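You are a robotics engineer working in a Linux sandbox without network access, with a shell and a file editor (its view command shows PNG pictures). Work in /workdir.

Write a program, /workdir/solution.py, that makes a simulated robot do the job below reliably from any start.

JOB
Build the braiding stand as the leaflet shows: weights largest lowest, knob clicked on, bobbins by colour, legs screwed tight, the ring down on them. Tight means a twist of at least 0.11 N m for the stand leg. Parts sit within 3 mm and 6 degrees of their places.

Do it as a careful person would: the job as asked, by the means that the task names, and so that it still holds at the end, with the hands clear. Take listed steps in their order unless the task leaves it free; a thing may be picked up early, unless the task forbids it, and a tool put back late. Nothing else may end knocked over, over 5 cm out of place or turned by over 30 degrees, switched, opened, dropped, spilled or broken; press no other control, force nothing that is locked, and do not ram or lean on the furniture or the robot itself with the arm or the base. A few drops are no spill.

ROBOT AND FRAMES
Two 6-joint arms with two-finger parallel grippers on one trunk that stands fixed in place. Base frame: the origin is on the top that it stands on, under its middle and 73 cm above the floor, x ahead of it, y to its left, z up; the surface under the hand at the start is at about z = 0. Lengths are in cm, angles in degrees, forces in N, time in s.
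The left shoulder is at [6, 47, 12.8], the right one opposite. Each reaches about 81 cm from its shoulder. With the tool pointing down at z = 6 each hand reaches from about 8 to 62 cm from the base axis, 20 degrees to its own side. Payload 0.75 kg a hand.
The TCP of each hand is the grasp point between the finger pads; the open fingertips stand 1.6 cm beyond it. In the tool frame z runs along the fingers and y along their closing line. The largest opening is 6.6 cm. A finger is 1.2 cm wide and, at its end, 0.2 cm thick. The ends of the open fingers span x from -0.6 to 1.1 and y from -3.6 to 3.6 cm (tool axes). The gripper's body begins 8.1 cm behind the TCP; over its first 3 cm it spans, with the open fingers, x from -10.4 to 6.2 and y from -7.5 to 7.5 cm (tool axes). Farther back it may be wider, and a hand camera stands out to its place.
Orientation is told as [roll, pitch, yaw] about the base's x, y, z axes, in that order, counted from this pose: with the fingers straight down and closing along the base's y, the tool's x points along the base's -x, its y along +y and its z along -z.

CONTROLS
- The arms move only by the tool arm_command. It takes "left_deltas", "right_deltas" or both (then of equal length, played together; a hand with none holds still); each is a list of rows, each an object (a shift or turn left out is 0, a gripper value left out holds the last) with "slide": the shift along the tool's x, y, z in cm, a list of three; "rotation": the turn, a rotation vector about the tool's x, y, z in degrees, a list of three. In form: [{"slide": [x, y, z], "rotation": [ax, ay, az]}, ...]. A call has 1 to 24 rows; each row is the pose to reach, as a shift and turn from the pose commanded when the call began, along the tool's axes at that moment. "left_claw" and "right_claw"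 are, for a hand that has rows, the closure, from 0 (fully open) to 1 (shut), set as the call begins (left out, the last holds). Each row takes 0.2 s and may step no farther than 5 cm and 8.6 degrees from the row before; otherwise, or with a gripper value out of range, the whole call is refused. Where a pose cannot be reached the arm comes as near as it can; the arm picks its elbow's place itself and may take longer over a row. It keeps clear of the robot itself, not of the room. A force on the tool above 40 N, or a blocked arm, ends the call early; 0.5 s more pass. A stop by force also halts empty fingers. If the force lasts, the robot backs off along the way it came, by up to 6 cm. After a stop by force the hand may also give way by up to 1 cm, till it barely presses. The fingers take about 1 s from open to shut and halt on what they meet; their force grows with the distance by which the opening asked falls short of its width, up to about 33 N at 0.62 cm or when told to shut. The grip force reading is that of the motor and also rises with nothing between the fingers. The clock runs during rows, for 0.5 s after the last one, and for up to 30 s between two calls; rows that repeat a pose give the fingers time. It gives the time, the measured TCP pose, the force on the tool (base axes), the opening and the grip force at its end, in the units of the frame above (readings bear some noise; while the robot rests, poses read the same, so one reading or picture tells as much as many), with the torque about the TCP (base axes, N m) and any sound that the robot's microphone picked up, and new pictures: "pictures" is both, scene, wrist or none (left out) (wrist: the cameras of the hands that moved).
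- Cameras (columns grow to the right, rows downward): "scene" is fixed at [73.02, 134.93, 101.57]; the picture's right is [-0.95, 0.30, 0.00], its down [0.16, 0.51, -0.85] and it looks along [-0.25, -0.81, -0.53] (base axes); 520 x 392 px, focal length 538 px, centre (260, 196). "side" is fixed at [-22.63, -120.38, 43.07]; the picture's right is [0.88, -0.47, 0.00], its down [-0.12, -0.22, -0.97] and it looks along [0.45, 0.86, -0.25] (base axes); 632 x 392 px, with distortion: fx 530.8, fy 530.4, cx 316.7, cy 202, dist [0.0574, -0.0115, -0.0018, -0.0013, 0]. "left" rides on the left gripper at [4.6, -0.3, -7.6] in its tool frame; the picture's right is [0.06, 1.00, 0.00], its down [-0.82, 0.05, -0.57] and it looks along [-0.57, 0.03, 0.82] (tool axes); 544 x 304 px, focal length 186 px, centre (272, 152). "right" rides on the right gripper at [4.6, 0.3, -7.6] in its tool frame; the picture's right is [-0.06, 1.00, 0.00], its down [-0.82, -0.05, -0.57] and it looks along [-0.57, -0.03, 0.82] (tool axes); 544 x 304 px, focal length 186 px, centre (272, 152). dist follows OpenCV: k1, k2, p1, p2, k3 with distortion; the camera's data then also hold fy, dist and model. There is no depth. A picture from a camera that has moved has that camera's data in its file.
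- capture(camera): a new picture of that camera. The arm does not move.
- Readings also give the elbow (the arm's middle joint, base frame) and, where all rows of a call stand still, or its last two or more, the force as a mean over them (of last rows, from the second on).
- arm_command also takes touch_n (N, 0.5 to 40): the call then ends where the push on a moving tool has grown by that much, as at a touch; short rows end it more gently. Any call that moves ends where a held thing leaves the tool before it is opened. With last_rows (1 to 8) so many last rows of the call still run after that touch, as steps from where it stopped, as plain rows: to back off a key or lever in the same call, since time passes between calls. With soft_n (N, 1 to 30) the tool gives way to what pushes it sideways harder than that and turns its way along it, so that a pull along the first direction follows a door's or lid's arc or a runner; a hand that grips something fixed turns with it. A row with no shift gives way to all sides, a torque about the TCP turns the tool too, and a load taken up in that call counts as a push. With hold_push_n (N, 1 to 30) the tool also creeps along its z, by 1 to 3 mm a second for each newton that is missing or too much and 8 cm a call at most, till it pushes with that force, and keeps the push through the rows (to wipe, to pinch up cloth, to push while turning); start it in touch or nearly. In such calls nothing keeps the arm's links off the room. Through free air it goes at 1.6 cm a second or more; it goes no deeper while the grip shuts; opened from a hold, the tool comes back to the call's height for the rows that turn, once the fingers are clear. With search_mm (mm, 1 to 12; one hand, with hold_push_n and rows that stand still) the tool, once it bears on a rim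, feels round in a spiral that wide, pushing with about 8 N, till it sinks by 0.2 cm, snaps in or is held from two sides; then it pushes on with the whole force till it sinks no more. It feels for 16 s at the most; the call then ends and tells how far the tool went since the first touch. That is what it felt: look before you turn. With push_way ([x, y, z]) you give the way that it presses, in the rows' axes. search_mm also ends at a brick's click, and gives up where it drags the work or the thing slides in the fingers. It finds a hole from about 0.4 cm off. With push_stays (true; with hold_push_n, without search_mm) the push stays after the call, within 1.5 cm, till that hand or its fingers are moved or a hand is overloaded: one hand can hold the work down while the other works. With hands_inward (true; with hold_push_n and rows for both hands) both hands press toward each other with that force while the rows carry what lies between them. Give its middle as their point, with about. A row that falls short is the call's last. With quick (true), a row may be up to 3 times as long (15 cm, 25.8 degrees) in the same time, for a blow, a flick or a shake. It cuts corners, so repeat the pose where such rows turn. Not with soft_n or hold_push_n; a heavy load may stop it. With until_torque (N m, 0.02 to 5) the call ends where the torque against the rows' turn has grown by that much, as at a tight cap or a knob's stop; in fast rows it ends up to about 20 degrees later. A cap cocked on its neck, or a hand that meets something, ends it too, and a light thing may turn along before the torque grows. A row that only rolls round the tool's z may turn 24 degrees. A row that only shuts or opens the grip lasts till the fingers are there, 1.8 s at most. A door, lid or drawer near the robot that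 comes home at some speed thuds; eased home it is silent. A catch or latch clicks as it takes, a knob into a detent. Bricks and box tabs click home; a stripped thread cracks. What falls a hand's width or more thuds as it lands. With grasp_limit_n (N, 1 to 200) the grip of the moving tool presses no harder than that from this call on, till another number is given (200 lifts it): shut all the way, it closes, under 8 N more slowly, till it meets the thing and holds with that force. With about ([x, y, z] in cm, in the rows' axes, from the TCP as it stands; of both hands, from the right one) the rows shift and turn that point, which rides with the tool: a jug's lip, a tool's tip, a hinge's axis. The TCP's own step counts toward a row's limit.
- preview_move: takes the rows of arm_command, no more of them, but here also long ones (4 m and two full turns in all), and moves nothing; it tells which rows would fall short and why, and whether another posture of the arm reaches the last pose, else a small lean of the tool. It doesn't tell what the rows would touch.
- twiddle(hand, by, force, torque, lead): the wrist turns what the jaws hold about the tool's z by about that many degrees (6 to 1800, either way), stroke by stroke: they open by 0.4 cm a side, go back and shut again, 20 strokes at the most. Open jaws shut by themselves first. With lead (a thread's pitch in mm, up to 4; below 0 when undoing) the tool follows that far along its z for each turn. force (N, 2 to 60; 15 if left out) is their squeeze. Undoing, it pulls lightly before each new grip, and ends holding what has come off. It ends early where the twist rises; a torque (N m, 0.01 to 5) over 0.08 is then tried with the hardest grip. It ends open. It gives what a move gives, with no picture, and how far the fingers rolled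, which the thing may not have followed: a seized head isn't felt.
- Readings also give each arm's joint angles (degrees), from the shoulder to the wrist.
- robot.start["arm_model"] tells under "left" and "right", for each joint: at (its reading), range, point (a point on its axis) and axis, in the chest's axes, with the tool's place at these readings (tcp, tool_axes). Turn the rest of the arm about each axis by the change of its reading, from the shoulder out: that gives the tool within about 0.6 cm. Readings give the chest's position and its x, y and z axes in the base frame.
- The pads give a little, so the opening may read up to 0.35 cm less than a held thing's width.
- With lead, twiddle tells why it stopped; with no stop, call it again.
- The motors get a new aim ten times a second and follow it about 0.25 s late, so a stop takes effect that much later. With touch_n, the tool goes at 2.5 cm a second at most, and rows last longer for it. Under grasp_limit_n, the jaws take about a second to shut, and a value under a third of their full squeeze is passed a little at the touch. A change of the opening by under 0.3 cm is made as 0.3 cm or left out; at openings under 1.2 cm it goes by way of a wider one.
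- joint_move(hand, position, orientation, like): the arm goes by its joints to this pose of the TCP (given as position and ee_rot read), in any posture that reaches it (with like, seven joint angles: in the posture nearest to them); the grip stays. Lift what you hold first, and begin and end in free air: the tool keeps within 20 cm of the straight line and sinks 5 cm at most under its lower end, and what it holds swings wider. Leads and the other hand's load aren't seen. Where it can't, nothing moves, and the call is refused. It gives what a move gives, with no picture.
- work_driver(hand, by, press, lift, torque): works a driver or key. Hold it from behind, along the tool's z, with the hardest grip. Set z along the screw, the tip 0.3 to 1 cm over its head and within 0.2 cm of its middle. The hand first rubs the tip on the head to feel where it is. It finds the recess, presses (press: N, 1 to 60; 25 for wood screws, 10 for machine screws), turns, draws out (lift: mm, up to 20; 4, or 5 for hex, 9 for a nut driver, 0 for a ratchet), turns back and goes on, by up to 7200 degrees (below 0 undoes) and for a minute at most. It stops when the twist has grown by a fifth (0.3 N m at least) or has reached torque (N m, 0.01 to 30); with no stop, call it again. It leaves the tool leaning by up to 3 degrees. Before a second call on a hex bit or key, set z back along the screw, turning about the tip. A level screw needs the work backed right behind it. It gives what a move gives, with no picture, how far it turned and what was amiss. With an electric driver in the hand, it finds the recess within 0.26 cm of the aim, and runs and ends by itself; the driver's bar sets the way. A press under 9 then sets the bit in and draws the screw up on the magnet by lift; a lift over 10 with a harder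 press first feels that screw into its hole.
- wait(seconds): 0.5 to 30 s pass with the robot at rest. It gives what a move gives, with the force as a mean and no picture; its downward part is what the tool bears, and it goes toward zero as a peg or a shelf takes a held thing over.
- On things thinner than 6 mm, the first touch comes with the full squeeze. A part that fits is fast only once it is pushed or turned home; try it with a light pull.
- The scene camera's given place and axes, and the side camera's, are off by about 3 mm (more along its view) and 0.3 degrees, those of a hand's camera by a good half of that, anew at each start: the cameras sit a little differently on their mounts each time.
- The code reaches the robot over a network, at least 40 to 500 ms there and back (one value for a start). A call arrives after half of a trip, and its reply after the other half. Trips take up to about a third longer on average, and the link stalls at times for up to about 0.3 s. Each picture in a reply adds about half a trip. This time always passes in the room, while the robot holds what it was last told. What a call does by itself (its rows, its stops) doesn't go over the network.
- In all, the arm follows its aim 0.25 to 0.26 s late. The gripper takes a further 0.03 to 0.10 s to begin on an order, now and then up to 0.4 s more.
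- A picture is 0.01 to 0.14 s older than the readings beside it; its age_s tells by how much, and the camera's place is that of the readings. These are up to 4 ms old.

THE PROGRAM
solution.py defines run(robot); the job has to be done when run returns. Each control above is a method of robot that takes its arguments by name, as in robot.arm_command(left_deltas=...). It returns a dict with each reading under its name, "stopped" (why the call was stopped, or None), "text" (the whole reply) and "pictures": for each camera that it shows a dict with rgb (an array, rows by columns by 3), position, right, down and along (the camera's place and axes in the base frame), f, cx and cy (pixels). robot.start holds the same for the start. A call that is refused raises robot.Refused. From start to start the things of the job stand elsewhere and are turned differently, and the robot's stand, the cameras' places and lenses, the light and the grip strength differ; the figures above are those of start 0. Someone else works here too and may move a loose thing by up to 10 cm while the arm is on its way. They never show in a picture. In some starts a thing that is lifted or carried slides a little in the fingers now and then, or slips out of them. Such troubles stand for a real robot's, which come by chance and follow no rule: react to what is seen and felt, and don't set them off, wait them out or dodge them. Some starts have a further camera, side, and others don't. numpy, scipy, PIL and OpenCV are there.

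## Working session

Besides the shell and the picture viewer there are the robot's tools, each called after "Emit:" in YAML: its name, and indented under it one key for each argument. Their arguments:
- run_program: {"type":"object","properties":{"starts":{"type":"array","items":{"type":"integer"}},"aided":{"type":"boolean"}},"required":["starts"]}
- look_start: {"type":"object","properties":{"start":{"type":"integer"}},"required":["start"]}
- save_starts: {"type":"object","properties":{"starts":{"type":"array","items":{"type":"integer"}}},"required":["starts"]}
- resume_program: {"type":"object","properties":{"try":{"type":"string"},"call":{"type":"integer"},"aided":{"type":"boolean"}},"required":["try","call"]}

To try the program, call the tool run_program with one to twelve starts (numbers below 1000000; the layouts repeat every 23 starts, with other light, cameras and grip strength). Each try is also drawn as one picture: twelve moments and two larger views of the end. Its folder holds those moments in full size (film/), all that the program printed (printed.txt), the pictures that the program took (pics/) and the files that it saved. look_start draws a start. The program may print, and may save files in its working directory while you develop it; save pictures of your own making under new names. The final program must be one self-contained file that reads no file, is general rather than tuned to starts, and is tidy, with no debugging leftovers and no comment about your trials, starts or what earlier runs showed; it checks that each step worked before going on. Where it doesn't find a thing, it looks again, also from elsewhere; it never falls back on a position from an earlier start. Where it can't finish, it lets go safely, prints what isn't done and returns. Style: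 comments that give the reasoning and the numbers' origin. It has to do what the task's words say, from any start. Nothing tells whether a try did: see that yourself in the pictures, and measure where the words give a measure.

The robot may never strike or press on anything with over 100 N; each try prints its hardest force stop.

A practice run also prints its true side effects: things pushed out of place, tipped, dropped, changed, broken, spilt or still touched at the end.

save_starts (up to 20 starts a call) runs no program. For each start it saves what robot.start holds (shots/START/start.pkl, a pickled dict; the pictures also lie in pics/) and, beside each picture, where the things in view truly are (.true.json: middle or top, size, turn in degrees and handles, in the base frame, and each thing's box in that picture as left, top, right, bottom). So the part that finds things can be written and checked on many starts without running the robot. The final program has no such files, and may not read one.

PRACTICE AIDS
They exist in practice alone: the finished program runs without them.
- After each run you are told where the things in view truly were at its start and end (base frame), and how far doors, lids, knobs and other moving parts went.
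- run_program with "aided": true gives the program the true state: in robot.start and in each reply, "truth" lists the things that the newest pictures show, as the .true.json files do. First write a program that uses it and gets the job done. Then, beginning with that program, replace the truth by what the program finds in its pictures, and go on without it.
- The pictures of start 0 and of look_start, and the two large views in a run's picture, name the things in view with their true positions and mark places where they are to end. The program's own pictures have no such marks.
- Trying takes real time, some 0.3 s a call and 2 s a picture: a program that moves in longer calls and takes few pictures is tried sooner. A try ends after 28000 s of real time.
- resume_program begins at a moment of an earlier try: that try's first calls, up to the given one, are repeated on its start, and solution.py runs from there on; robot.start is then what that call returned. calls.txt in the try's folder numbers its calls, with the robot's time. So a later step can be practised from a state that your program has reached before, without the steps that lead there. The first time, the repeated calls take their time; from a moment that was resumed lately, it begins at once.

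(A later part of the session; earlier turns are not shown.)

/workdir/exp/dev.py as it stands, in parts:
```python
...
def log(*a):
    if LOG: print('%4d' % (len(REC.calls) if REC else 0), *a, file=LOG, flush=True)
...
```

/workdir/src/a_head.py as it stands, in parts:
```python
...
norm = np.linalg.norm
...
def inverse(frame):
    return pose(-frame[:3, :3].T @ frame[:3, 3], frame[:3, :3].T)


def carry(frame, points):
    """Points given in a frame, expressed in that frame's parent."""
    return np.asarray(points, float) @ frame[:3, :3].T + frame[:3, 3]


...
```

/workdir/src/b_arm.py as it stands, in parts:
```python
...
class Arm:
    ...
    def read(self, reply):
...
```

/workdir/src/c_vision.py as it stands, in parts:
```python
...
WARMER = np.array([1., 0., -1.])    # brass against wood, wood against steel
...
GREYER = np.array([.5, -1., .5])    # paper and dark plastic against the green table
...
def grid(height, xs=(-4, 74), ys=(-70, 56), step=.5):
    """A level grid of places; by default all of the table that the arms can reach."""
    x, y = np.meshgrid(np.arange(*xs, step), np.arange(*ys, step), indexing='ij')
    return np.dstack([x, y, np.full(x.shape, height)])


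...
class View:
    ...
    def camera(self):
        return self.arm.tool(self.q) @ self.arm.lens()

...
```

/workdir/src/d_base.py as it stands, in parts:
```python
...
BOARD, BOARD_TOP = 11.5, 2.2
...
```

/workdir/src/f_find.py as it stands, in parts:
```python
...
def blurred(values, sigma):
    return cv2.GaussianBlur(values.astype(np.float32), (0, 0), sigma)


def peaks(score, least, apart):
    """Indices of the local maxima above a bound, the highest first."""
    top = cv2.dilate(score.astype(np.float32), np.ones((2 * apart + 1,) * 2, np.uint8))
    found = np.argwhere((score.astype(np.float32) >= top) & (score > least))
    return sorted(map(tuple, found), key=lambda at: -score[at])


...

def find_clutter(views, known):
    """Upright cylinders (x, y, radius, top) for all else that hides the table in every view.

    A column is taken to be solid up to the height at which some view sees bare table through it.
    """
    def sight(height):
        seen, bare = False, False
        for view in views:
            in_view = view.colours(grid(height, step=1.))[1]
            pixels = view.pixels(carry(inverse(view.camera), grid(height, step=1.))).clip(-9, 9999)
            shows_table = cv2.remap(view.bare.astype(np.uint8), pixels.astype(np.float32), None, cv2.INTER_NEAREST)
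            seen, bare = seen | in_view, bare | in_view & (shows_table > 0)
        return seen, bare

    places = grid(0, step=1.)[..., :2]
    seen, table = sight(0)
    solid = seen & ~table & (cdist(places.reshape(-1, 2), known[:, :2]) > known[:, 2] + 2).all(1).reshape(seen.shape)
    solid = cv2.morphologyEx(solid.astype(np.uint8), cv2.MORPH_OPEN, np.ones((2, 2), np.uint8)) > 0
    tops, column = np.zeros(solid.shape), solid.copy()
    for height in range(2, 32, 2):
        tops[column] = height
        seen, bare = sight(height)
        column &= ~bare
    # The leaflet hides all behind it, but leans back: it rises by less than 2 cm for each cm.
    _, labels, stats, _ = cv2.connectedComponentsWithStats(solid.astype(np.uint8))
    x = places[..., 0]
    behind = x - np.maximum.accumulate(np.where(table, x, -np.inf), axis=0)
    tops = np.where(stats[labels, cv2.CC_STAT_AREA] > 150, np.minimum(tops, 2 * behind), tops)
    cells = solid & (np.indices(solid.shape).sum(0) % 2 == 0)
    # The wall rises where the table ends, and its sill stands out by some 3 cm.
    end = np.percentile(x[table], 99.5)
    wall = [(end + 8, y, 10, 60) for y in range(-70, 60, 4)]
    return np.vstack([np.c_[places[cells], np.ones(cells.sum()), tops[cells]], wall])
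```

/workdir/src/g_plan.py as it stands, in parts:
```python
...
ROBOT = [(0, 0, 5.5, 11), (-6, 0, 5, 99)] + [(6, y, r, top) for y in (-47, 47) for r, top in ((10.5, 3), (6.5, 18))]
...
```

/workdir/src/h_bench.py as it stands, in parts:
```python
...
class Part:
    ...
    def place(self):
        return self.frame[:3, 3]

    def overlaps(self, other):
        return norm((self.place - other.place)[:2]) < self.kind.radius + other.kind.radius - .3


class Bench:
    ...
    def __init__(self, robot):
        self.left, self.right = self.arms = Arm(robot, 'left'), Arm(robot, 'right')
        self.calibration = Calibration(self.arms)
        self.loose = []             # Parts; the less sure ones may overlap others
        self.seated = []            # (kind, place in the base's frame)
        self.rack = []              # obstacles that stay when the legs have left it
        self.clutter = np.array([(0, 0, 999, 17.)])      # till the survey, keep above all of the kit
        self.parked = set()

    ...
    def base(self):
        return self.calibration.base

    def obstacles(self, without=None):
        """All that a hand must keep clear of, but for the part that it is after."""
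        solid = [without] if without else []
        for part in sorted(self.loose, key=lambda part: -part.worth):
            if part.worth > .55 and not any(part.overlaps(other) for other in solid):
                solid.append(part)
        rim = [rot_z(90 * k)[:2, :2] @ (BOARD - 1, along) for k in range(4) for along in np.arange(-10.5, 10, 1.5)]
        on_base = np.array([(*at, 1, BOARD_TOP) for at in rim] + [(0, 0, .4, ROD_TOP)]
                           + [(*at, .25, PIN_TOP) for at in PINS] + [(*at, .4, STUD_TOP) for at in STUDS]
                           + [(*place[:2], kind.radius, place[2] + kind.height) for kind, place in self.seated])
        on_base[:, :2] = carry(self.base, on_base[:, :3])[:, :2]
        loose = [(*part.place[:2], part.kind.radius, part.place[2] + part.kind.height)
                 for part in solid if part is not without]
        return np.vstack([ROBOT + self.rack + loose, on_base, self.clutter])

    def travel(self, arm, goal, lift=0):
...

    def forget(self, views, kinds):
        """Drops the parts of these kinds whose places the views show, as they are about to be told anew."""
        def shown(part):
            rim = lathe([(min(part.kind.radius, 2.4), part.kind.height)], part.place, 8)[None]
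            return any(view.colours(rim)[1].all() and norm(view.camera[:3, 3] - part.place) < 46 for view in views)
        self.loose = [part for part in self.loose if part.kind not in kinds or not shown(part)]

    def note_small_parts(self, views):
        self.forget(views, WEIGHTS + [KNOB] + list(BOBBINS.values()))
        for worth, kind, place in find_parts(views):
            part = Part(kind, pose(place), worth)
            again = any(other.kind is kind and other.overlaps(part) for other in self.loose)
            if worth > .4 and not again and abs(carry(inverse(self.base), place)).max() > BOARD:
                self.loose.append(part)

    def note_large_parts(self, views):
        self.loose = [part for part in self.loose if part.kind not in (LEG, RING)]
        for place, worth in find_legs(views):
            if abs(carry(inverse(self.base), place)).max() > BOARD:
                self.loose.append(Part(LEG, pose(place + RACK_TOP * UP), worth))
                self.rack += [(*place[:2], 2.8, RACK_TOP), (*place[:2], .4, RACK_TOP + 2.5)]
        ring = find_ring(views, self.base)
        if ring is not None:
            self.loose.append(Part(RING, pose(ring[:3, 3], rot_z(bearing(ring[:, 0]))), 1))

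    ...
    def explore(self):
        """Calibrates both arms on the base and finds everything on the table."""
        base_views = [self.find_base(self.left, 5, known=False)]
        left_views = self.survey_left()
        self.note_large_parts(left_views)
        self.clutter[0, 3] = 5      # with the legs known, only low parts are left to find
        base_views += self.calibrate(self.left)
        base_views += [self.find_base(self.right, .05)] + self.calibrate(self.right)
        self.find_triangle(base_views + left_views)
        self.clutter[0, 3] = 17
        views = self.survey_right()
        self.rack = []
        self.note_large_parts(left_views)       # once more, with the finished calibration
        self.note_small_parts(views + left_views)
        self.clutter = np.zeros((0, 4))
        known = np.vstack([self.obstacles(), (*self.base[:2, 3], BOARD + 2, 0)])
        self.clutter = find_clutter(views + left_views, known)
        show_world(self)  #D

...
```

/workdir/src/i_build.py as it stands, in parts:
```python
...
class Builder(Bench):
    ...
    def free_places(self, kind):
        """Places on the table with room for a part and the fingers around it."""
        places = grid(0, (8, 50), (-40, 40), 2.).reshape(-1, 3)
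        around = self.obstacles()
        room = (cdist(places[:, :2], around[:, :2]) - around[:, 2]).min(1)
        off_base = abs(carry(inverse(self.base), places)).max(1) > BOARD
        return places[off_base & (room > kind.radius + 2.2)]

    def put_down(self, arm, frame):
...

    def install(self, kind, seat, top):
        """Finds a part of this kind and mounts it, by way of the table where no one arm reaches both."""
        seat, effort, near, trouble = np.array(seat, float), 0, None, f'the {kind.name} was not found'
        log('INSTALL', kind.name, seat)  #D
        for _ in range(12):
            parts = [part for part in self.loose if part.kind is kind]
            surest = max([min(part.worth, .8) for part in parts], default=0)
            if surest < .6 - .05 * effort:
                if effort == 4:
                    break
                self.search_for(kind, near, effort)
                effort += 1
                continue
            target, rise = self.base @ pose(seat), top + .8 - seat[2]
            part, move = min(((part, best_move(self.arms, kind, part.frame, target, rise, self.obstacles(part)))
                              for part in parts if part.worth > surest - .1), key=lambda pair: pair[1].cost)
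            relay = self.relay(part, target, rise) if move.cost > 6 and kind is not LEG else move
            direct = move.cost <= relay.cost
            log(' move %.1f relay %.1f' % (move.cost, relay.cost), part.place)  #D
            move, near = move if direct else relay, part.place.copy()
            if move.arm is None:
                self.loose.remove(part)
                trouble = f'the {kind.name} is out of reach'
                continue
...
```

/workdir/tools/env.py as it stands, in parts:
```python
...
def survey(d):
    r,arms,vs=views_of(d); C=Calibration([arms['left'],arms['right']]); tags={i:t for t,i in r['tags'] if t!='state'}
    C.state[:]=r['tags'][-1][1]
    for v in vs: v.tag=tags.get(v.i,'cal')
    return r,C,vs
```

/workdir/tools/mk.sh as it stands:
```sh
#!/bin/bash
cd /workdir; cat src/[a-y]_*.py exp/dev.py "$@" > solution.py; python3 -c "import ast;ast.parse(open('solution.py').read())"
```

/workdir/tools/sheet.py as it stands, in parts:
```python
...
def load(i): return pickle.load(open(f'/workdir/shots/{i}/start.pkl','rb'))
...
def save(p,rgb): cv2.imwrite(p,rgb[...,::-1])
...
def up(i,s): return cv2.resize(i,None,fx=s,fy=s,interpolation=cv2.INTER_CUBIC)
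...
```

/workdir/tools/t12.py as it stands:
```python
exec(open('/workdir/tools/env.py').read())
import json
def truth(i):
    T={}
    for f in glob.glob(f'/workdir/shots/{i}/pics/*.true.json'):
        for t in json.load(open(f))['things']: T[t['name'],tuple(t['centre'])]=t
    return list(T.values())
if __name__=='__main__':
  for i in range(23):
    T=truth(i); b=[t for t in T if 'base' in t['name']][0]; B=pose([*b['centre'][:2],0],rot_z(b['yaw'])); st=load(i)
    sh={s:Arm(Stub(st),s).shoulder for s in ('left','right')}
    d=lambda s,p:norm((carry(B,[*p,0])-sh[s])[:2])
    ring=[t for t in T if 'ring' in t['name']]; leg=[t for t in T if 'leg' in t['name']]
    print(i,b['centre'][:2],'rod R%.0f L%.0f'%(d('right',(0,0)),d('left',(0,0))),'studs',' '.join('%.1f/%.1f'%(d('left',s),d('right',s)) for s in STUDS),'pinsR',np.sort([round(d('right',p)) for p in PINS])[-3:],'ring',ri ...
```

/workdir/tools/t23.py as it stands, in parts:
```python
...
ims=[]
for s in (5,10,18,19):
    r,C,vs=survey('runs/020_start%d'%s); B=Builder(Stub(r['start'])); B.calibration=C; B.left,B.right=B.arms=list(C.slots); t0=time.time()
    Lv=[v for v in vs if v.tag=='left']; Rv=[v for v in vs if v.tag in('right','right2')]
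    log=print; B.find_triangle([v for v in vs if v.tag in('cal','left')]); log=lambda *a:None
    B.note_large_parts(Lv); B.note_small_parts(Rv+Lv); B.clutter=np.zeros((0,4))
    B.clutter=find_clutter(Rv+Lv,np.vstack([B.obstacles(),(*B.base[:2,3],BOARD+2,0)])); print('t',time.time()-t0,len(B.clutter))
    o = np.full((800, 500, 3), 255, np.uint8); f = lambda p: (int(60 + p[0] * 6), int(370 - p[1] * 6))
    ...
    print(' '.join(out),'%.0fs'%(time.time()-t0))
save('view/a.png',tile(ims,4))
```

View /workdir/view/a.png

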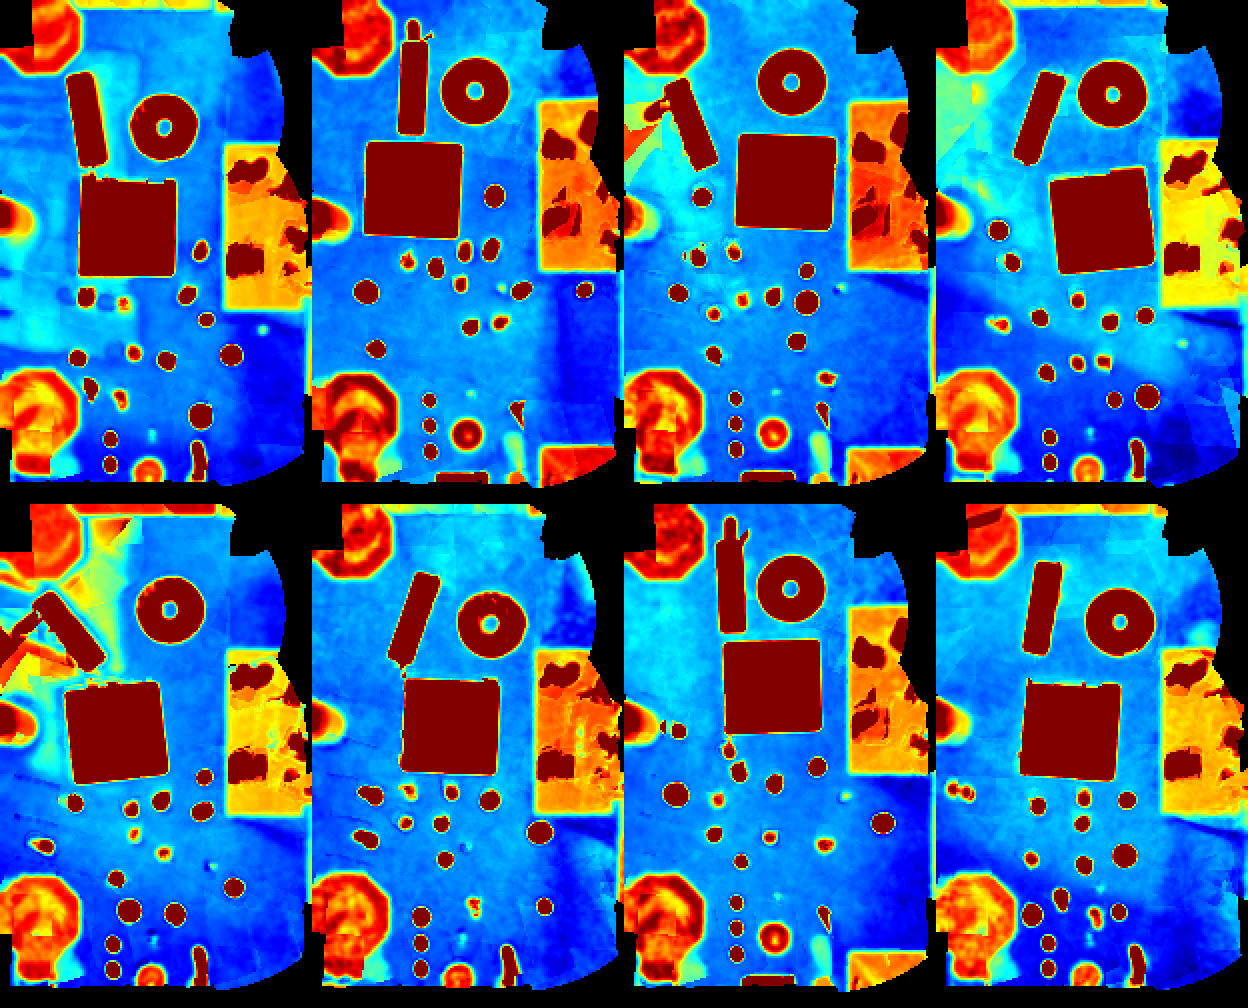

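```bash
cd /workdir && python3 - <<'E'
s=open('src/f_find.py').read()
i=s.index('def find_clutter')
s=s[:i]+'''def find_clutter(views, known):
    """Upright cylinders (x, y, radius, top) for all else that stands on the table.

    A column is solid up to the height at which a third of the near views see bare table through it.
    """
    def sight(height):
        places, seen, bare = grid(height, step=1.), 0, 0
        for view in views:
            tints, in_view = view.tints(places)
            in_view &= norm(places - view.camera[:3, 3], axis=2) < 52
            glare = (tints + view.table).max(2) > np.log(240)       # sunlit table loses its green
            table = (blurred(tints @ GREYER, .6) < .033) & (abs(tints @ WARMER) < .15) | glare
            seen, bare = seen + in_view, bare + (in_view & table)
        return seen > 0, bare > seen / 3

    places = grid(0, step=1.)[..., :2]
    seen, table = sight(0)
    unknown = (cdist(places.reshape(-1, 2), known[:, :2]) > known[:, 2] + 2).all(1).reshape(seen.shape)
    solid = cv2.morphologyEx(np.uint8(seen & ~table & unknown), cv2.MORPH_OPEN, np.ones((2, 2), np.uint8)) > 0
    tops, column = np.zeros(solid.shape), solid.copy()
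    for height in range(2, 32, 2):
        tops[column] = height
        seen, bare = sight(height)
        column &= seen & ~bare
    # The leaflet hides all behind it, but leans back: it rises by less than 1.6 cm for each cm.
    _, labels, stats, _ = cv2.connectedComponentsWithStats(np.uint8(solid))
    x = places[..., 0]
    behind = x - np.maximum.accumulate(np.where(solid, -np.inf, x), axis=0)
    tops = np.where(stats[labels, cv2.CC_STAT_AREA] > 150, np.minimum(1.6 * behind, 30), tops)
    cells = solid & (np.indices(solid.shape).sum(0) % 2 == 0)
    # The wall rises where the table ends, and its sill stands out by some 3 cm.
    wall = [(np.percentile(x[table], 99.9) + 8, y, 10, 60) for y in range(-70, 60, 4)]
    return np.vstack([np.c_[places[cells], np.ones(cells.sum()), tops[cells]], wall])


'''
open('src/f_find.py','w').write(s)
E
sed -i 's/for s in (5,10,18,19)/for s in (5,21,18,19)/' tools/t23.py; python3 tools/t23.py
```

```text
triangle [ 0.27 -0.01 -0.01 -0.01]
t 7.091536283493042 546
lar:0.6r8 lar:0.0l0 sma:0.5r8 sma:4.3r28 kno:0.8r8 yel:0.6r0 blu:1.0r8 gre:3.6r22 red:7.6r28/3.6 yel:5.6r28 blu:1.8r15 gre:0.6r0 red:0.5r0 leg:0.2l0 leg:0.2l0 leg:0.2l0 leg:0.2l0 rin:0.0l0 3s
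triangle [ 0.31 -0.01 -0.05 -0.02]
t 9.308922529220581 445
lar:0.1r0 lar:0.0r0 sma:0.0r0 sma:0.0r0 kno:0.1r0 yel:0.5r0 blu:0.6r0 gre:1.0r8 red:1.7r8 yel:1.0r8 blu:0.6r0 gre:0.5r0 red:0.5r0 leg:1.8l15 leg:0.0l0 leg:0.0l0 leg:0.7l8 rin:0.0l0 1s
triangle [ 0.21 -0.02 -0.04 -0.02]
t 8.495956897735596 467
lar:0.0r0 lar:0.0r0 sma:0.0r0 sma:0.1r0 kno:3.9r22 yel:1.0r8 blu:1.9r15 gre:1.1r8 red:0.5r0 yel:0.5r0 blu:0.5r0 gre:0.5r0 red:0.5r0 leg:0.2l0 leg:0.2l0 leg:0.6l8 leg:2.1l15 rin:0.1l0 1s
triangle [ 0.31  0.   -0.01 -0.03]
t 7.435227394104004 349
lar:0.5r8 lar:0.8r8 sma:0.3r8 sma:0.4r8 kno:0.5r8 yel:0.5r0 blu:0.5r0 gre:0.5r0 red:2.0r15 yel:1.4l8 blu:5.7r28 gre:3.3r15 red:0.5r0 leg:2.2l15 leg:4.4l20 leg:0.8l8 leg:0.1l0 rin:0.5l8 2s
```

View /workdir/view/a.png

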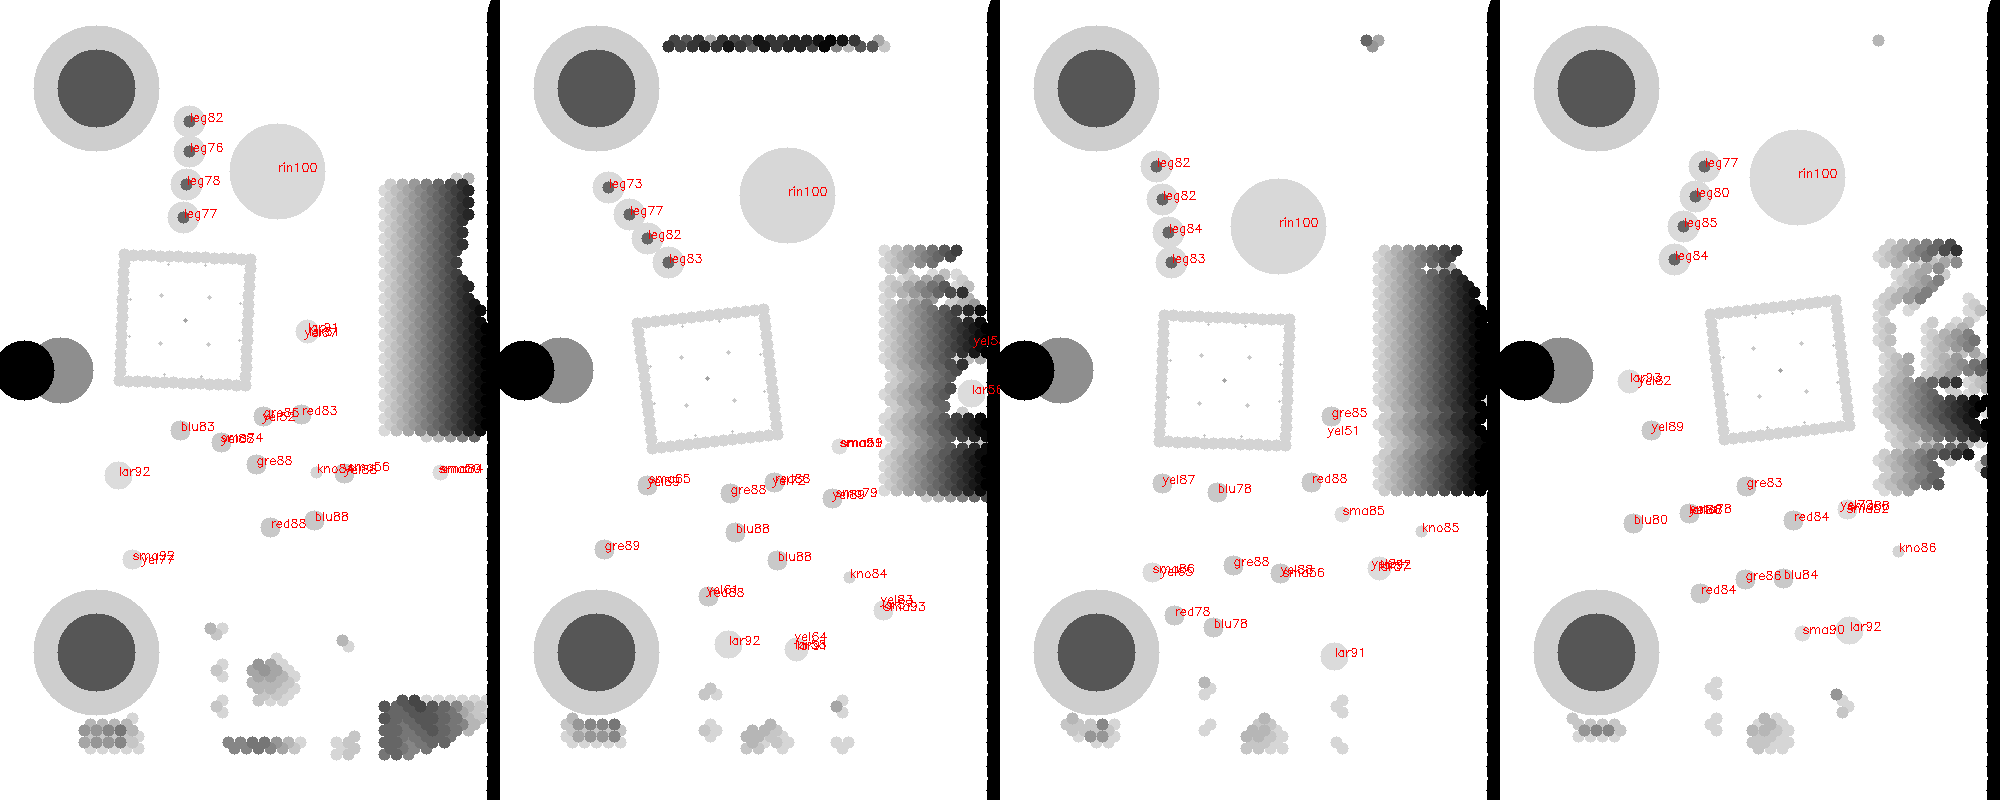

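```bash
cd /workdir && cat tools/t12.py | head -8; python3 - <<'E'
import json,glob
seen={}
for f in glob.glob('shots/5/pics/*.true.json')+glob.glob('shots/5/*.true.json'):
    d=json.load(open(f))
    for t in (d if isinstance(d,list) else d.get('things',d)):
        seen[t['name']+str([round(x) for x in t.get('middle',t.get('top',[0]))])]=t.get('size')
for k,v in seen.items(): print(k,v)
E
```

```text
exec(open('/workdir/tools/env.py').read())
import json
def truth(i):
    T={}
    for f in glob.glob(f'/workdir/shots/{i}/pics/*.true.json'):
        for t in json.load(open(f))['things']: T[t['name'],tuple(t['centre'])]=t
    return list(T.values())
if __name__=='__main__':
braiding stand base[0] [23.0, 23.0, 8.2]
largest counterweight[0] [4.8, 4.8, 1.2]
large counterweight[0] [4.1, 4.1, 1.2]
small counterweight[0] [3.4, 3.4, 1.2]
smallest counterweight[0] [2.7, 2.7, 1.2]
braiding bobbin[0] [3.4, 3.4, 3.6]
top ring[0] [16.1, 16.1, 1.6]
weight knob[0] [2.2, 2.2, 2.2]
stand leg[0] [2.2, 2.2, 14.5]
```

```bash
cd /workdir && python3 - <<'E'
exec(open('/workdir/tools/env.py').read())
ims=[]
for s in (5,18):
    p=load(s)['pictures']
    if 'side' in p: ims.append(up(p['side']['rgb'][60:330,150:632],2))
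r,C,vs=survey('runs/020_start5'); V=[v for v in vs if v.tag in('right','right2')]
ims+= [up(V[5].rgb,1.7),up(V[8].rgb,1.7)]
save('view/a.png',tile(ims,2))
E
```

```text
(no output)
```

View /workdir/view/a.png

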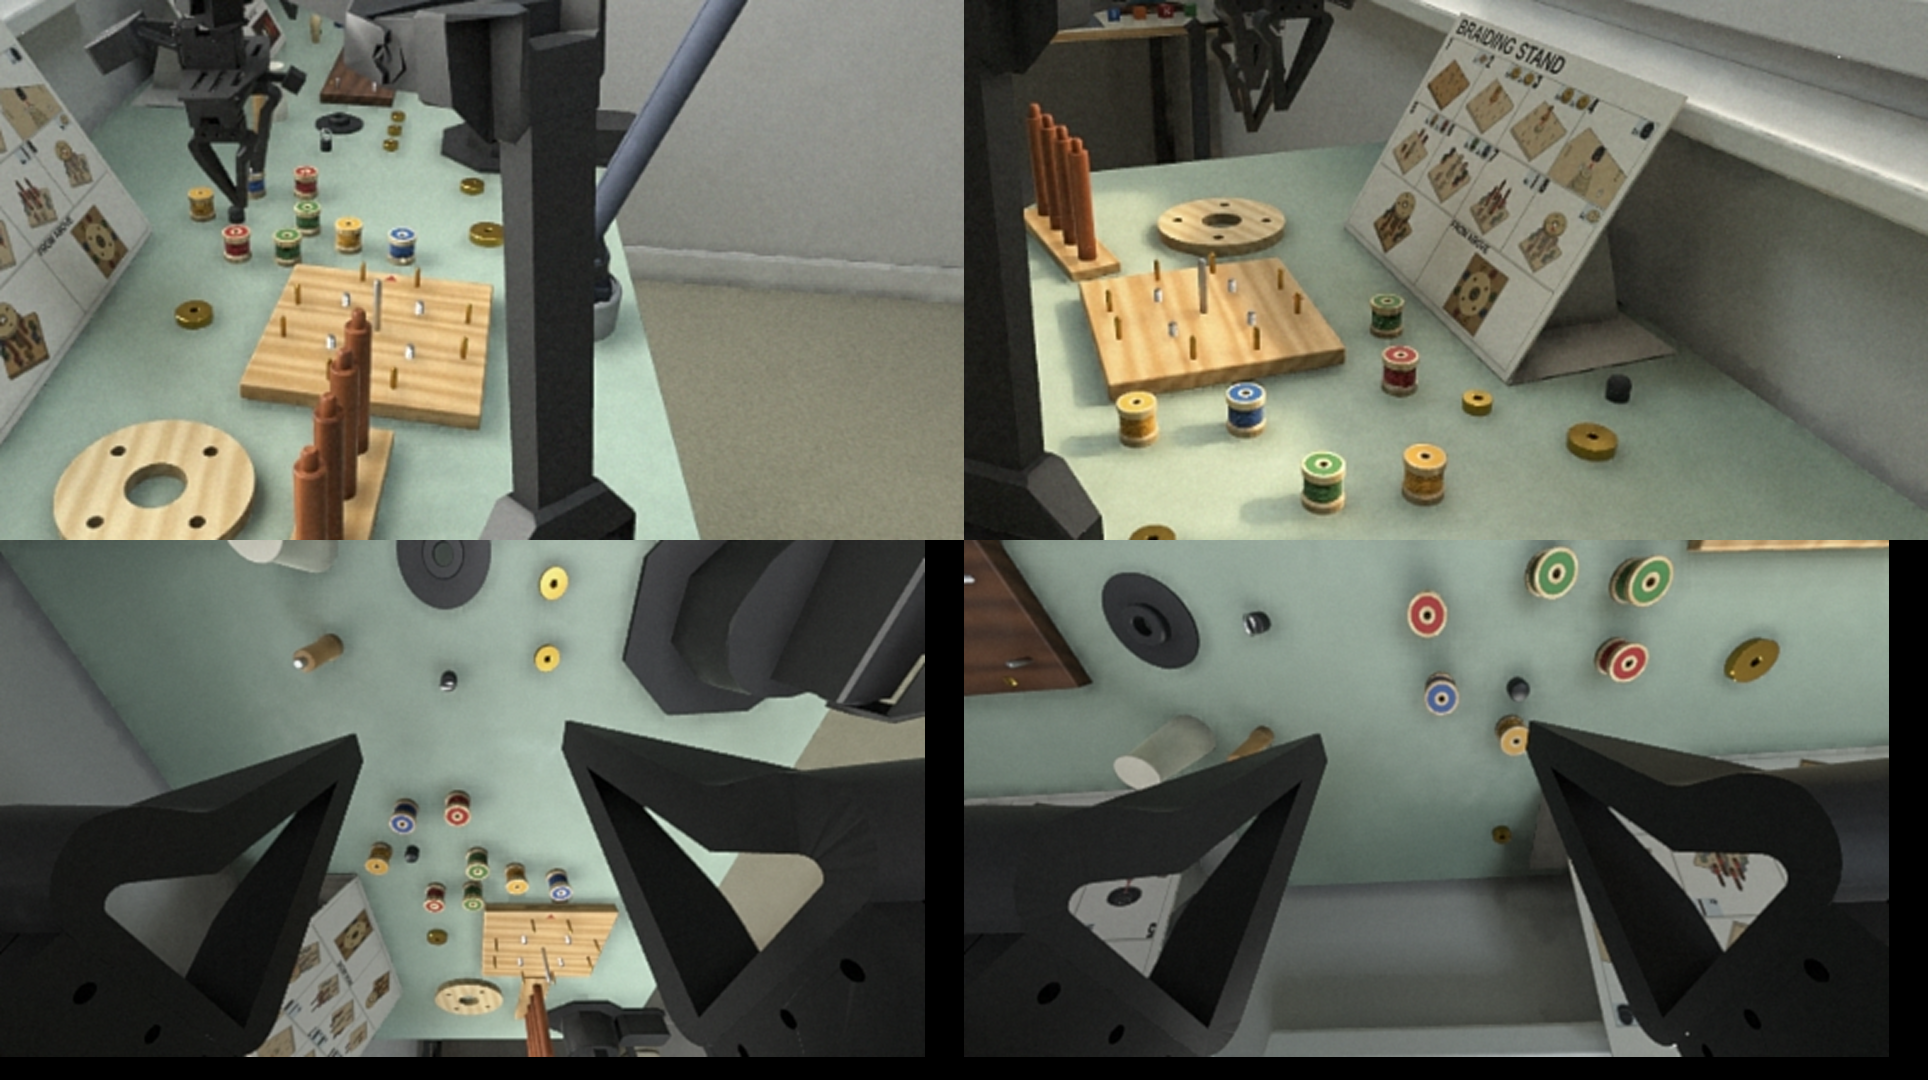

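```bash
cd /workdir && python3 - <<'E'
s=open('src/f_find.py').read()
i=s.index('def find_clutter')
s=s[:i]+'''def find_clutter(views, known):
    """Upright cylinders (x, y, radius, top) for the leaflet and the wall, and for all small strangers.

    A spot is free where a third of the near views see bare table on it.
    """
    places, seen, bare = grid(0, step=1.), 0, 0
    for view in views:
        tints, in_view = view.tints(places)
        in_view &= norm(places - view.camera[:3, 3], axis=2) < 52
        glare = (tints + view.table).max(2) > np.log(240)       # sunlit table loses its green
        green = (blurred(tints @ GREYER, .6) < .03) & (abs(tints @ WARMER) < .15)
        seen, bare = seen + in_view, bare + (in_view & (green | glare))
    table, x, places = bare > seen / 3, places[..., 0], places[..., :2]
    solid = (seen > 0) & ~table & (clearance(places.reshape(-1, 2), known) > 2).reshape(x.shape)
    solid = cv2.morphologyEx(np.uint8(solid), cv2.MORPH_OPEN, np.ones((2, 2), np.uint8), anchor=(0, 0))
    _, labels, stats, _ = cv2.connectedComponentsWithStats(cv2.dilate(solid, np.ones((3, 3), np.uint8)))
    # The leaflet hides all behind it, but leans back: it rises by less than 1.6 cm for each cm.
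    large = (solid > 0) & (stats[labels, cv2.CC_STAT_AREA] > 250)
    behind = np.cumsum(np.maximum.accumulate(large, axis=0), axis=0)
    sparse = np.indices(x.shape).sum(0) % 2 == 0
    leaflet = np.dstack([places, np.ones(x.shape), np.minimum(1.6 * behind, 30)])[sparse & (behind > 0)]
    # The wall rises where the table ends, and its sill stands out by some 3 cm.
    wall = [(np.percentile(x[table], 99.9) + 8, y, 10, 60) for y in range(-70, 60, 4)]
    strangers = [(*at, 1, 11) for at in places[sparse & (solid > 0) & (behind == 0)]]
    return np.vstack([leaflet, wall]), np.reshape(strangers, (-1, 4))


'''
s=s.replace('''def peaks(''','''def clearance(places, cylinders):
    """The distance from each place to the nearest of the cylinders (x, y, radius, ...)."""
    return (cdist(places[:, :2], cylinders[:, :2]) - cylinders[:, 2]).min(1, initial=np.inf)


def peaks(''')
s=s.replace("cv2.MORPH_OPEN, np.ones((2, 2), np.uint8), anchor=(0, 0))","cv2.MORPH_OPEN, np.ones((2, 2), np.uint8))")
open('src/f_find.py','w').write(s)

s=open('src/h_bench.py').read()
s=s.replace('''        self.clutter = np.array([(0, 0, 999, 17.)])      # till the survey, keep above all of the kit
''','''        self.room = self.strangers = np.zeros((0, 4))
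        self.ceiling = 17           # the hands stay above this till the table has been surveyed
''')
s=s.replace('''        loose = [(*part.place[:2], part.kind.radius, part.place[2] + part.kind.height)
                 for part in solid if part is not without]
        return np.vstack([ROBOT + self.rack + loose, on_base, self.clutter])
''','''        loose = np.reshape([(*part.place[:2], part.kind.radius, part.place[2] + part.kind.height)
                            for part in solid], (-1, 4))
        unseen = [(0, 0, 999, self.ceiling)] if self.ceiling else []
        return np.vstack([ROBOT + self.rack + unseen, on_base, loose[bool(without):], self.room,
                          self.strangers[clearance(self.strangers, loose) > 2]])
''')
s=s.replace('''        self.clutter[0, 3] = 5      #''','''        self.ceiling = 5        #''').replace("self.clutter[0, 3] = 17","self.ceiling = 17")
s=s.replace('''        self.clutter = np.zeros((0, 4))
        known = np.vstack([self.obstacles(), (*self.base[:2, 3], BOARD + 2, 0)])
        self.clutter = find_clutter(views + left_views, known)
''','''        self.ceiling = None
        known = np.vstack([self.obstacles(), (*self.base[:2, 3], BOARD, 0)])
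        self.room, self.strangers = find_clutter(views + left_views, known)
        self.loose = [part for part in self.loose if self.on_table(part.place)]
''')
s=s.replace('''    def forget(self''','''    def on_table(self, place):
        """False for the base, and for the leaflet with its pictures of the parts."""
        return abs(carry(inverse(self.base), place)).max() > BOARD and clearance(place[None], self.room)[0] > 0

    def forget(self''')
s=s.replace("not again and abs(carry(inverse(self.base), place)).max() > BOARD:","not again and self.on_table(place):")
s=s.replace("            if abs(carry(inverse(self.base), place)).max() > BOARD:\n","            if self.on_table(place):\n")
open('src/h_bench.py','w').write(s)
s=open('src/i_build.py').read()
s=s.replace('''        around = self.obstacles()
        room = (cdist(places[:, :2], around[:, :2]) - around[:, 2]).min(1)
        off_base = abs(carry(inverse(self.base), places)).max(1) > BOARD
        return places[off_base & (room > kind.radius + 2.2)]
''','''        return [at for at in places[clearance(places, self.obstacles()) > kind.radius + 2.2] if self.on_table(at)]
''')
open('src/i_build.py','w').write(s)
s=open('tools/t23.py').read()
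s=s.replace("B.clutter=np.zeros((0,4))","B.ceiling=None").replace("B.clutter=find_clutter(Rv+Lv,np.vstack([B.obstacles(),(*B.base[:2,3],BOARD+2,0)])); print('t',time.time()-t0,len(B.clutter))","B.room,B.strangers=find_clutter(Rv+Lv,np.vstack([B.obstacles(),(*B.base[:2,3],BOARD,0)])); B.loose=[p for p in B.loose if B.on_table(p.place)]").replace("log=print; ","").replace("(5,21,18,19)","(5,21,18,19,10,14,3,16)").replace("save('view/a.png',tile(ims,4))","save('view/a.png',cv2.resize(tile(ims,4),None,fx=.6,fy=.6,interpolation=cv2.INTER_AREA))")
open('tools/t23.py','w').write(s)
E
python3 tools/t23.py; tools/mk.sh
```

```text
lar:0.6r8 lar:0.0l0 sma:0.5r8 sma:6.5r28/9.9 kno:0.8r8 yel:0.6r0 blu:1.0r8 gre:3.6r22 red:7.6r28/3.6 yel:5.6r28 blu:1.8r15 gre:0.6r0 red:0.5r0 leg:0.2l0 leg:0.2l0 leg:0.2l0 leg:0.2l0 rin:0.0l0 4s
lar:0.1r0 lar:0.0r0 sma:0.0r0 sma:0.0r0 kno:0.1r0 yel:0.5r0 blu:0.6r0 gre:1.0r8 red:1.7r8 yel:1.0r8 blu:0.6r0 gre:0.5r0 red:0.5r0 leg:1.8l15 leg:0.0l0 leg:0.0l0 leg:0.7l8 rin:0.0l0 2s
lar:0.2r0 lar:0.0r0 sma:0.0r0 sma:0.1r0 kno:3.9r22 yel:1.0r8 blu:2.1r15 gre:1.1r8 red:0.5r0 yel:0.5r0 blu:0.7r0 gre:0.5r0 red:0.5r0 leg:0.2l0 leg:0.2l0 leg:0.6l8 leg:2.1l15 rin:0.1l0 2s
lar:0.5r8 lar:0.8r8 sma:0.3r8 sma:0.4r8 kno:0.5r8 yel:0.5r0 blu:0.5r0 gre:0.5r0 red:2.0r15 yel:1.4l8 blu:5.7r28 gre:3.3r15 red:0.5r0 leg:2.2l15 leg:4.4l20 leg:0.8l8 leg:0.1l0 rin:0.5l8 2s
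lar:5.0r28 lar:0.0l0 sma:3.3l22 sma:4.2r28 kno:4.3r28 yel:1.3r8 blu:0.6r0 gre:1.0l8 red:6.1r28/4.0 yel:inf/3.5 blu:inf/3.5 gre:1.0l8 red:4.3r22 leg:0.0l0 leg:0.4l0 leg:0.0l0 leg:0.0l0 rin:0.0l0 5s
lar:3.2l22 lar:2.8r22 sma:2.7r22 sma:3.0r22 kno:2.9r22 yel:2.2r8 blu:0.5r0 gre:1.0r8 red:2.7l15 yel:2.5l15 blu:6.9l28/3.6 gre:inf/3.6 red:2.7l15 leg:0.2l0 leg:0.2l0 leg:0.2l0 leg:0.2l0 rin:0.0l0 4s
lar:0.2r0 lar:0.0r0 sma:1.1r8 sma:0.0r0 kno:0.1r0 yel:0.5r0 blu:0.5r0 gre:0.6r0 red:0.6r0 yel:1.9r15 blu:3.4r22 gre:2.0r15 red:0.5r0 leg:0.6l8 leg:2.1l15 leg:0.1l0 leg:0.1l0 rin:0.1l0 2s
lar:0.0r0 lar:0.7r0 sma:0.0r0 sma:0.0r0 kno:0.3r0 yel:1.1r8 blu:2.4r15 gre:1.7r8 red:0.6r0 yel:0.5r0 blu:1.6r8 gre:0.6r0 red:0.6r0 leg:0.3l0 leg:0.1l0 leg:0.7l8 leg:2.5l15 rin:0.1l0 2s
```

View /workdir/view/a.png

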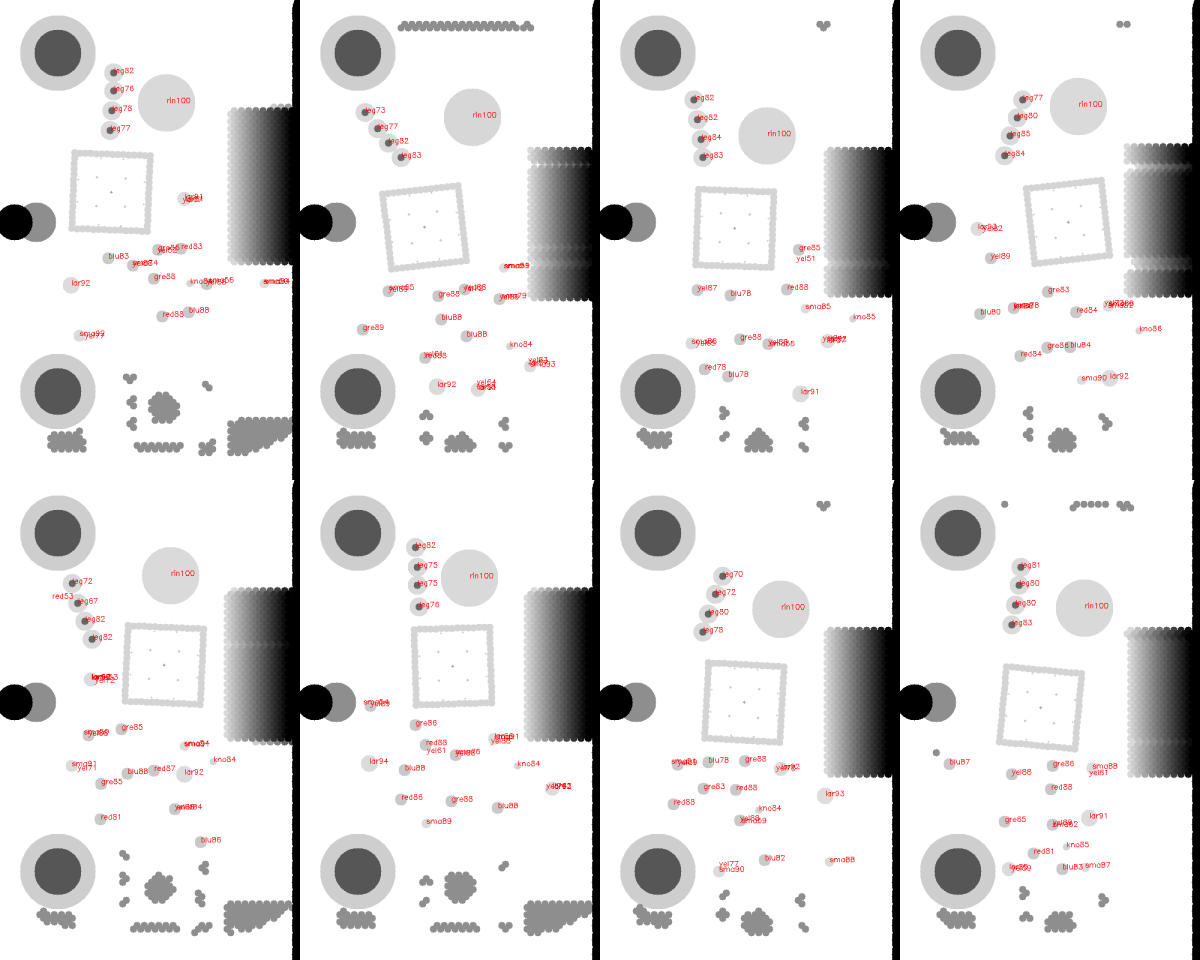

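```bash
cd /workdir && python3 - <<'E'
s=open('src/i_build.py').read()
s=s.replace('''            parts = [part for part in self.loose if part.kind is kind]
            surest = max([min(part.worth, .8) for part in parts], default=0)
''','''            parts = [part for part in self.loose if part.kind is kind]
            surest = max(map(self.credit, parts), default=0)
''').replace("for part in parts if part.worth > surest - .1)","for part in parts if self.credit(part) > surest - .08)")
s=s.replace('''    def install(self''','''    def credit(self, part):
        """How sure a part is; less so if the same spot looks more like something else."""
        rival = any(other.worth > part.worth and other.overlaps(part) for other in self.loose)
        return min(part.worth, .8) - .12 * rival

    def install(self''')
open('src/i_build.py','w').write(s)
E
tools/mk.sh
```

```text
(no output)
```

Emit:
run_program:
  starts: [3,21]

```text
start 3: the program ran to its end; ended at 412 s after 262 calls; force stops 1, the hardest at 40 N; side effects: bs knob is still touched; picture: runs/021_start3/film.png
truly, at the start (base frame, cm): braiding stand base middle [30.7, -0.1, 4.1], turned -92.0 degrees; largest counterweight middle [53.1, -26.5, 0.6], turned 79.0 degrees; large counterweight middle [40.8, -18.6, 0.6], turned -25.0 degrees; small counterweight middle [24.0, -47.4, 0.6], turned -61.0 degrees; smallest counterweight middle [54.5, -44.7, 0.6], turned -135.0 degrees; braiding bobbin middle [28.6, -24.5, 1.8], turned 42.0 degrees; braiding bobbin middle [11.2, -28.7, 1.8], turned 137.0 degrees; braiding bobbin middle [12.3, -17.8, 1.8], turned 100.0 degrees; braiding bobbin middle [29.7, -33.2, 1.8], turned -112.0 degrees; braiding bobbin middle [36.7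, -44.1, 1.8], turned -70.0 degrees; braiding bobbin middle [20.9, -17.0, 1.8], turned 34.0 degrees; braiding bobbin middle [19.8, -24.1, 1.8], turned 137.0 degrees; braiding bobbin middle [31.1, -16.6, 1.8], turned 35.0 degrees; top ring middle [40.8, 25.9, 0.8], turned -70.0 degrees; weight knob middle [34.9, -30.2, 1.1], turned -19.0 degrees; stand leg middle [24.1, 34.9, 8.7], turned -109.0 degrees
truly, at the end (base frame, cm): braiding stand base middle [30.6, -0.3, 9.4], turned -92.0 degrees; largest counterweight middle [30.6, -0.4, 8.1], turned 74.0 degrees; large counterweight middle [30.7, -0.3, 9.3], turned -1.0 degrees; small counterweight middle [30.7, -0.3, 10.5], turned -64.0 degrees; smallest counterweight middle [30.6, -0.4, 11.7], turned -78.0 degrees; braiding bobbin middle [28.6, -24.5, 1.8], turned 42.0 degrees; braiding bobbin middle [11.2, -28.7, 1.8], turned 137.0 degrees; braiding bobbin middle [12.3, -17.8, 1.8], turned 100.0 degrees; braiding bobbin middle [29.7, -33.2, 1.8], turned -112.0 degrees; braiding bobbin middle [36.7, -44.1, 1.8], turned -70.0 degrees; braiding bobbin middle [20.9, -17.0, 1.8], turned 34.0 degrees; braiding bobbin middle [19.8, -24.1, 1.8], turned 137.0 degrees; braiding bobbin middle [31.1, -16.6, 1.8], turned 35.0 degrees; top ring middle [40.8, 25.9, 0.8], turned -70.0 degrees; weight knob middle [30.7, -0.3, 13.5], turned 9.0 degrees; stand leg middle [20.6, 24.6, 8.7], turned -109.0 degrees
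not done: cannot put back

start 21: the program ran to its end; ended at 1240 s after 745 calls; force stops 0; side effects: bs leg3 is still touched; picture: runs/021_start21/film.png
truly, at the start (base frame, cm): braiding stand base middle [24.4, -1.3, 4.1], turned 7.0 degrees; largest counterweight middle [28.1, -45.6, 0.6], turned 88.0 degrees; large counterweight middle [39.4, -46.4, 0.6], turned 158.0 degrees; small counterweight middle [54.0, -39.8, 0.6], turned -139.0 degrees; smallest counterweight middle [46.5, -12.5, 0.6], turned -87.0 degrees; braiding bobbin middle [35.6, -18.6, 1.8], turned -173.0 degrees; braiding bobbin middle [24.8, -37.6, 1.8], turned 20.0 degrees; braiding bobbin middle [14.5, -19.1, 1.8], turned 32.0 degrees; braiding bobbin middle [45.4, -21.2, 1.8], turned -89.0 degrees; braiding bobbin middle [36.2, -31.5, 1.8], turned -109.0 degrees; braiding bobbin middle [29.1, -26.9, 1.8], turned 106.0 degrees; braiding bobbin middle [7.4, -29.7, 1.8], turned 23.0 degrees; braiding bobbin middle [28.4, -20.4, 1.8], turned -94.0 degrees; top ring middle [37.6, 29.5, 0.8], turned -55.0 degrees; weight knob middle [48.2, -34.4, 1.1], turned -102.0 degrees; stand leg middle [7.7, 30.7, 8.7], turned -51.0 degrees
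truly, at the end (base frame, cm): braiding stand base middle [24.4, -1.2, 4.1], turned 7.0 degrees; largest counterweight middle [24.5, -1.2, 2.8], turned 154.0 degrees; large counterweight middle [24.5, -1.2, 4.0], turned -120.0 degrees; small counterweight middle [24.4, -1.2, 5.2], turned -72.0 degrees; smallest counterweight middle [24.5, -1.2, 6.4], turned -65.0 degrees; braiding bobbin middle [22.5, -10.8, 4.0], turned -180.0 degrees; braiding bobbin middle [26.4, 8.3, 4.0], turned 17.0 degrees; braiding bobbin middle [20.3, 7.5, 4.0], turned 25.0 degrees; braiding bobbin middle [28.6, -10.0, 4.0], turned -61.0 degrees; braiding bobbin middle [33.9, -3.2, 4.0], turned -72.0 degrees; braiding bobbin middle [15.0, 0.7, 4.0], turned 149.0 degrees; braiding bobbin middle [33.1, 3.0, 4.0], turned 45.0 degrees; braiding bobbin middle [15.7, -5.5, 4.0], turned -75.0 degrees; top ring middle [37.6, 29.5, 0.8], turned -55.0 degrees; weight knob middle [24.4, -1.2, 8.2], turned -49.0 degrees; stand leg middle [7.7, 30.8, 8.7], turned -51.0 degrees
      ~~~~~~~~~~~~~~~~~~~~~~^^^^^^^^^^^^^^^^^^^^^^^^^^^^^^^^^^^^^^^^^^^^^^
  File "solution.py", line 1634, in call
    r = f(**kw); slim = dict(r)
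           ~~~~~~~~~~~~^^
Refused: row 1 steps farther than a row can; nothing moved
```

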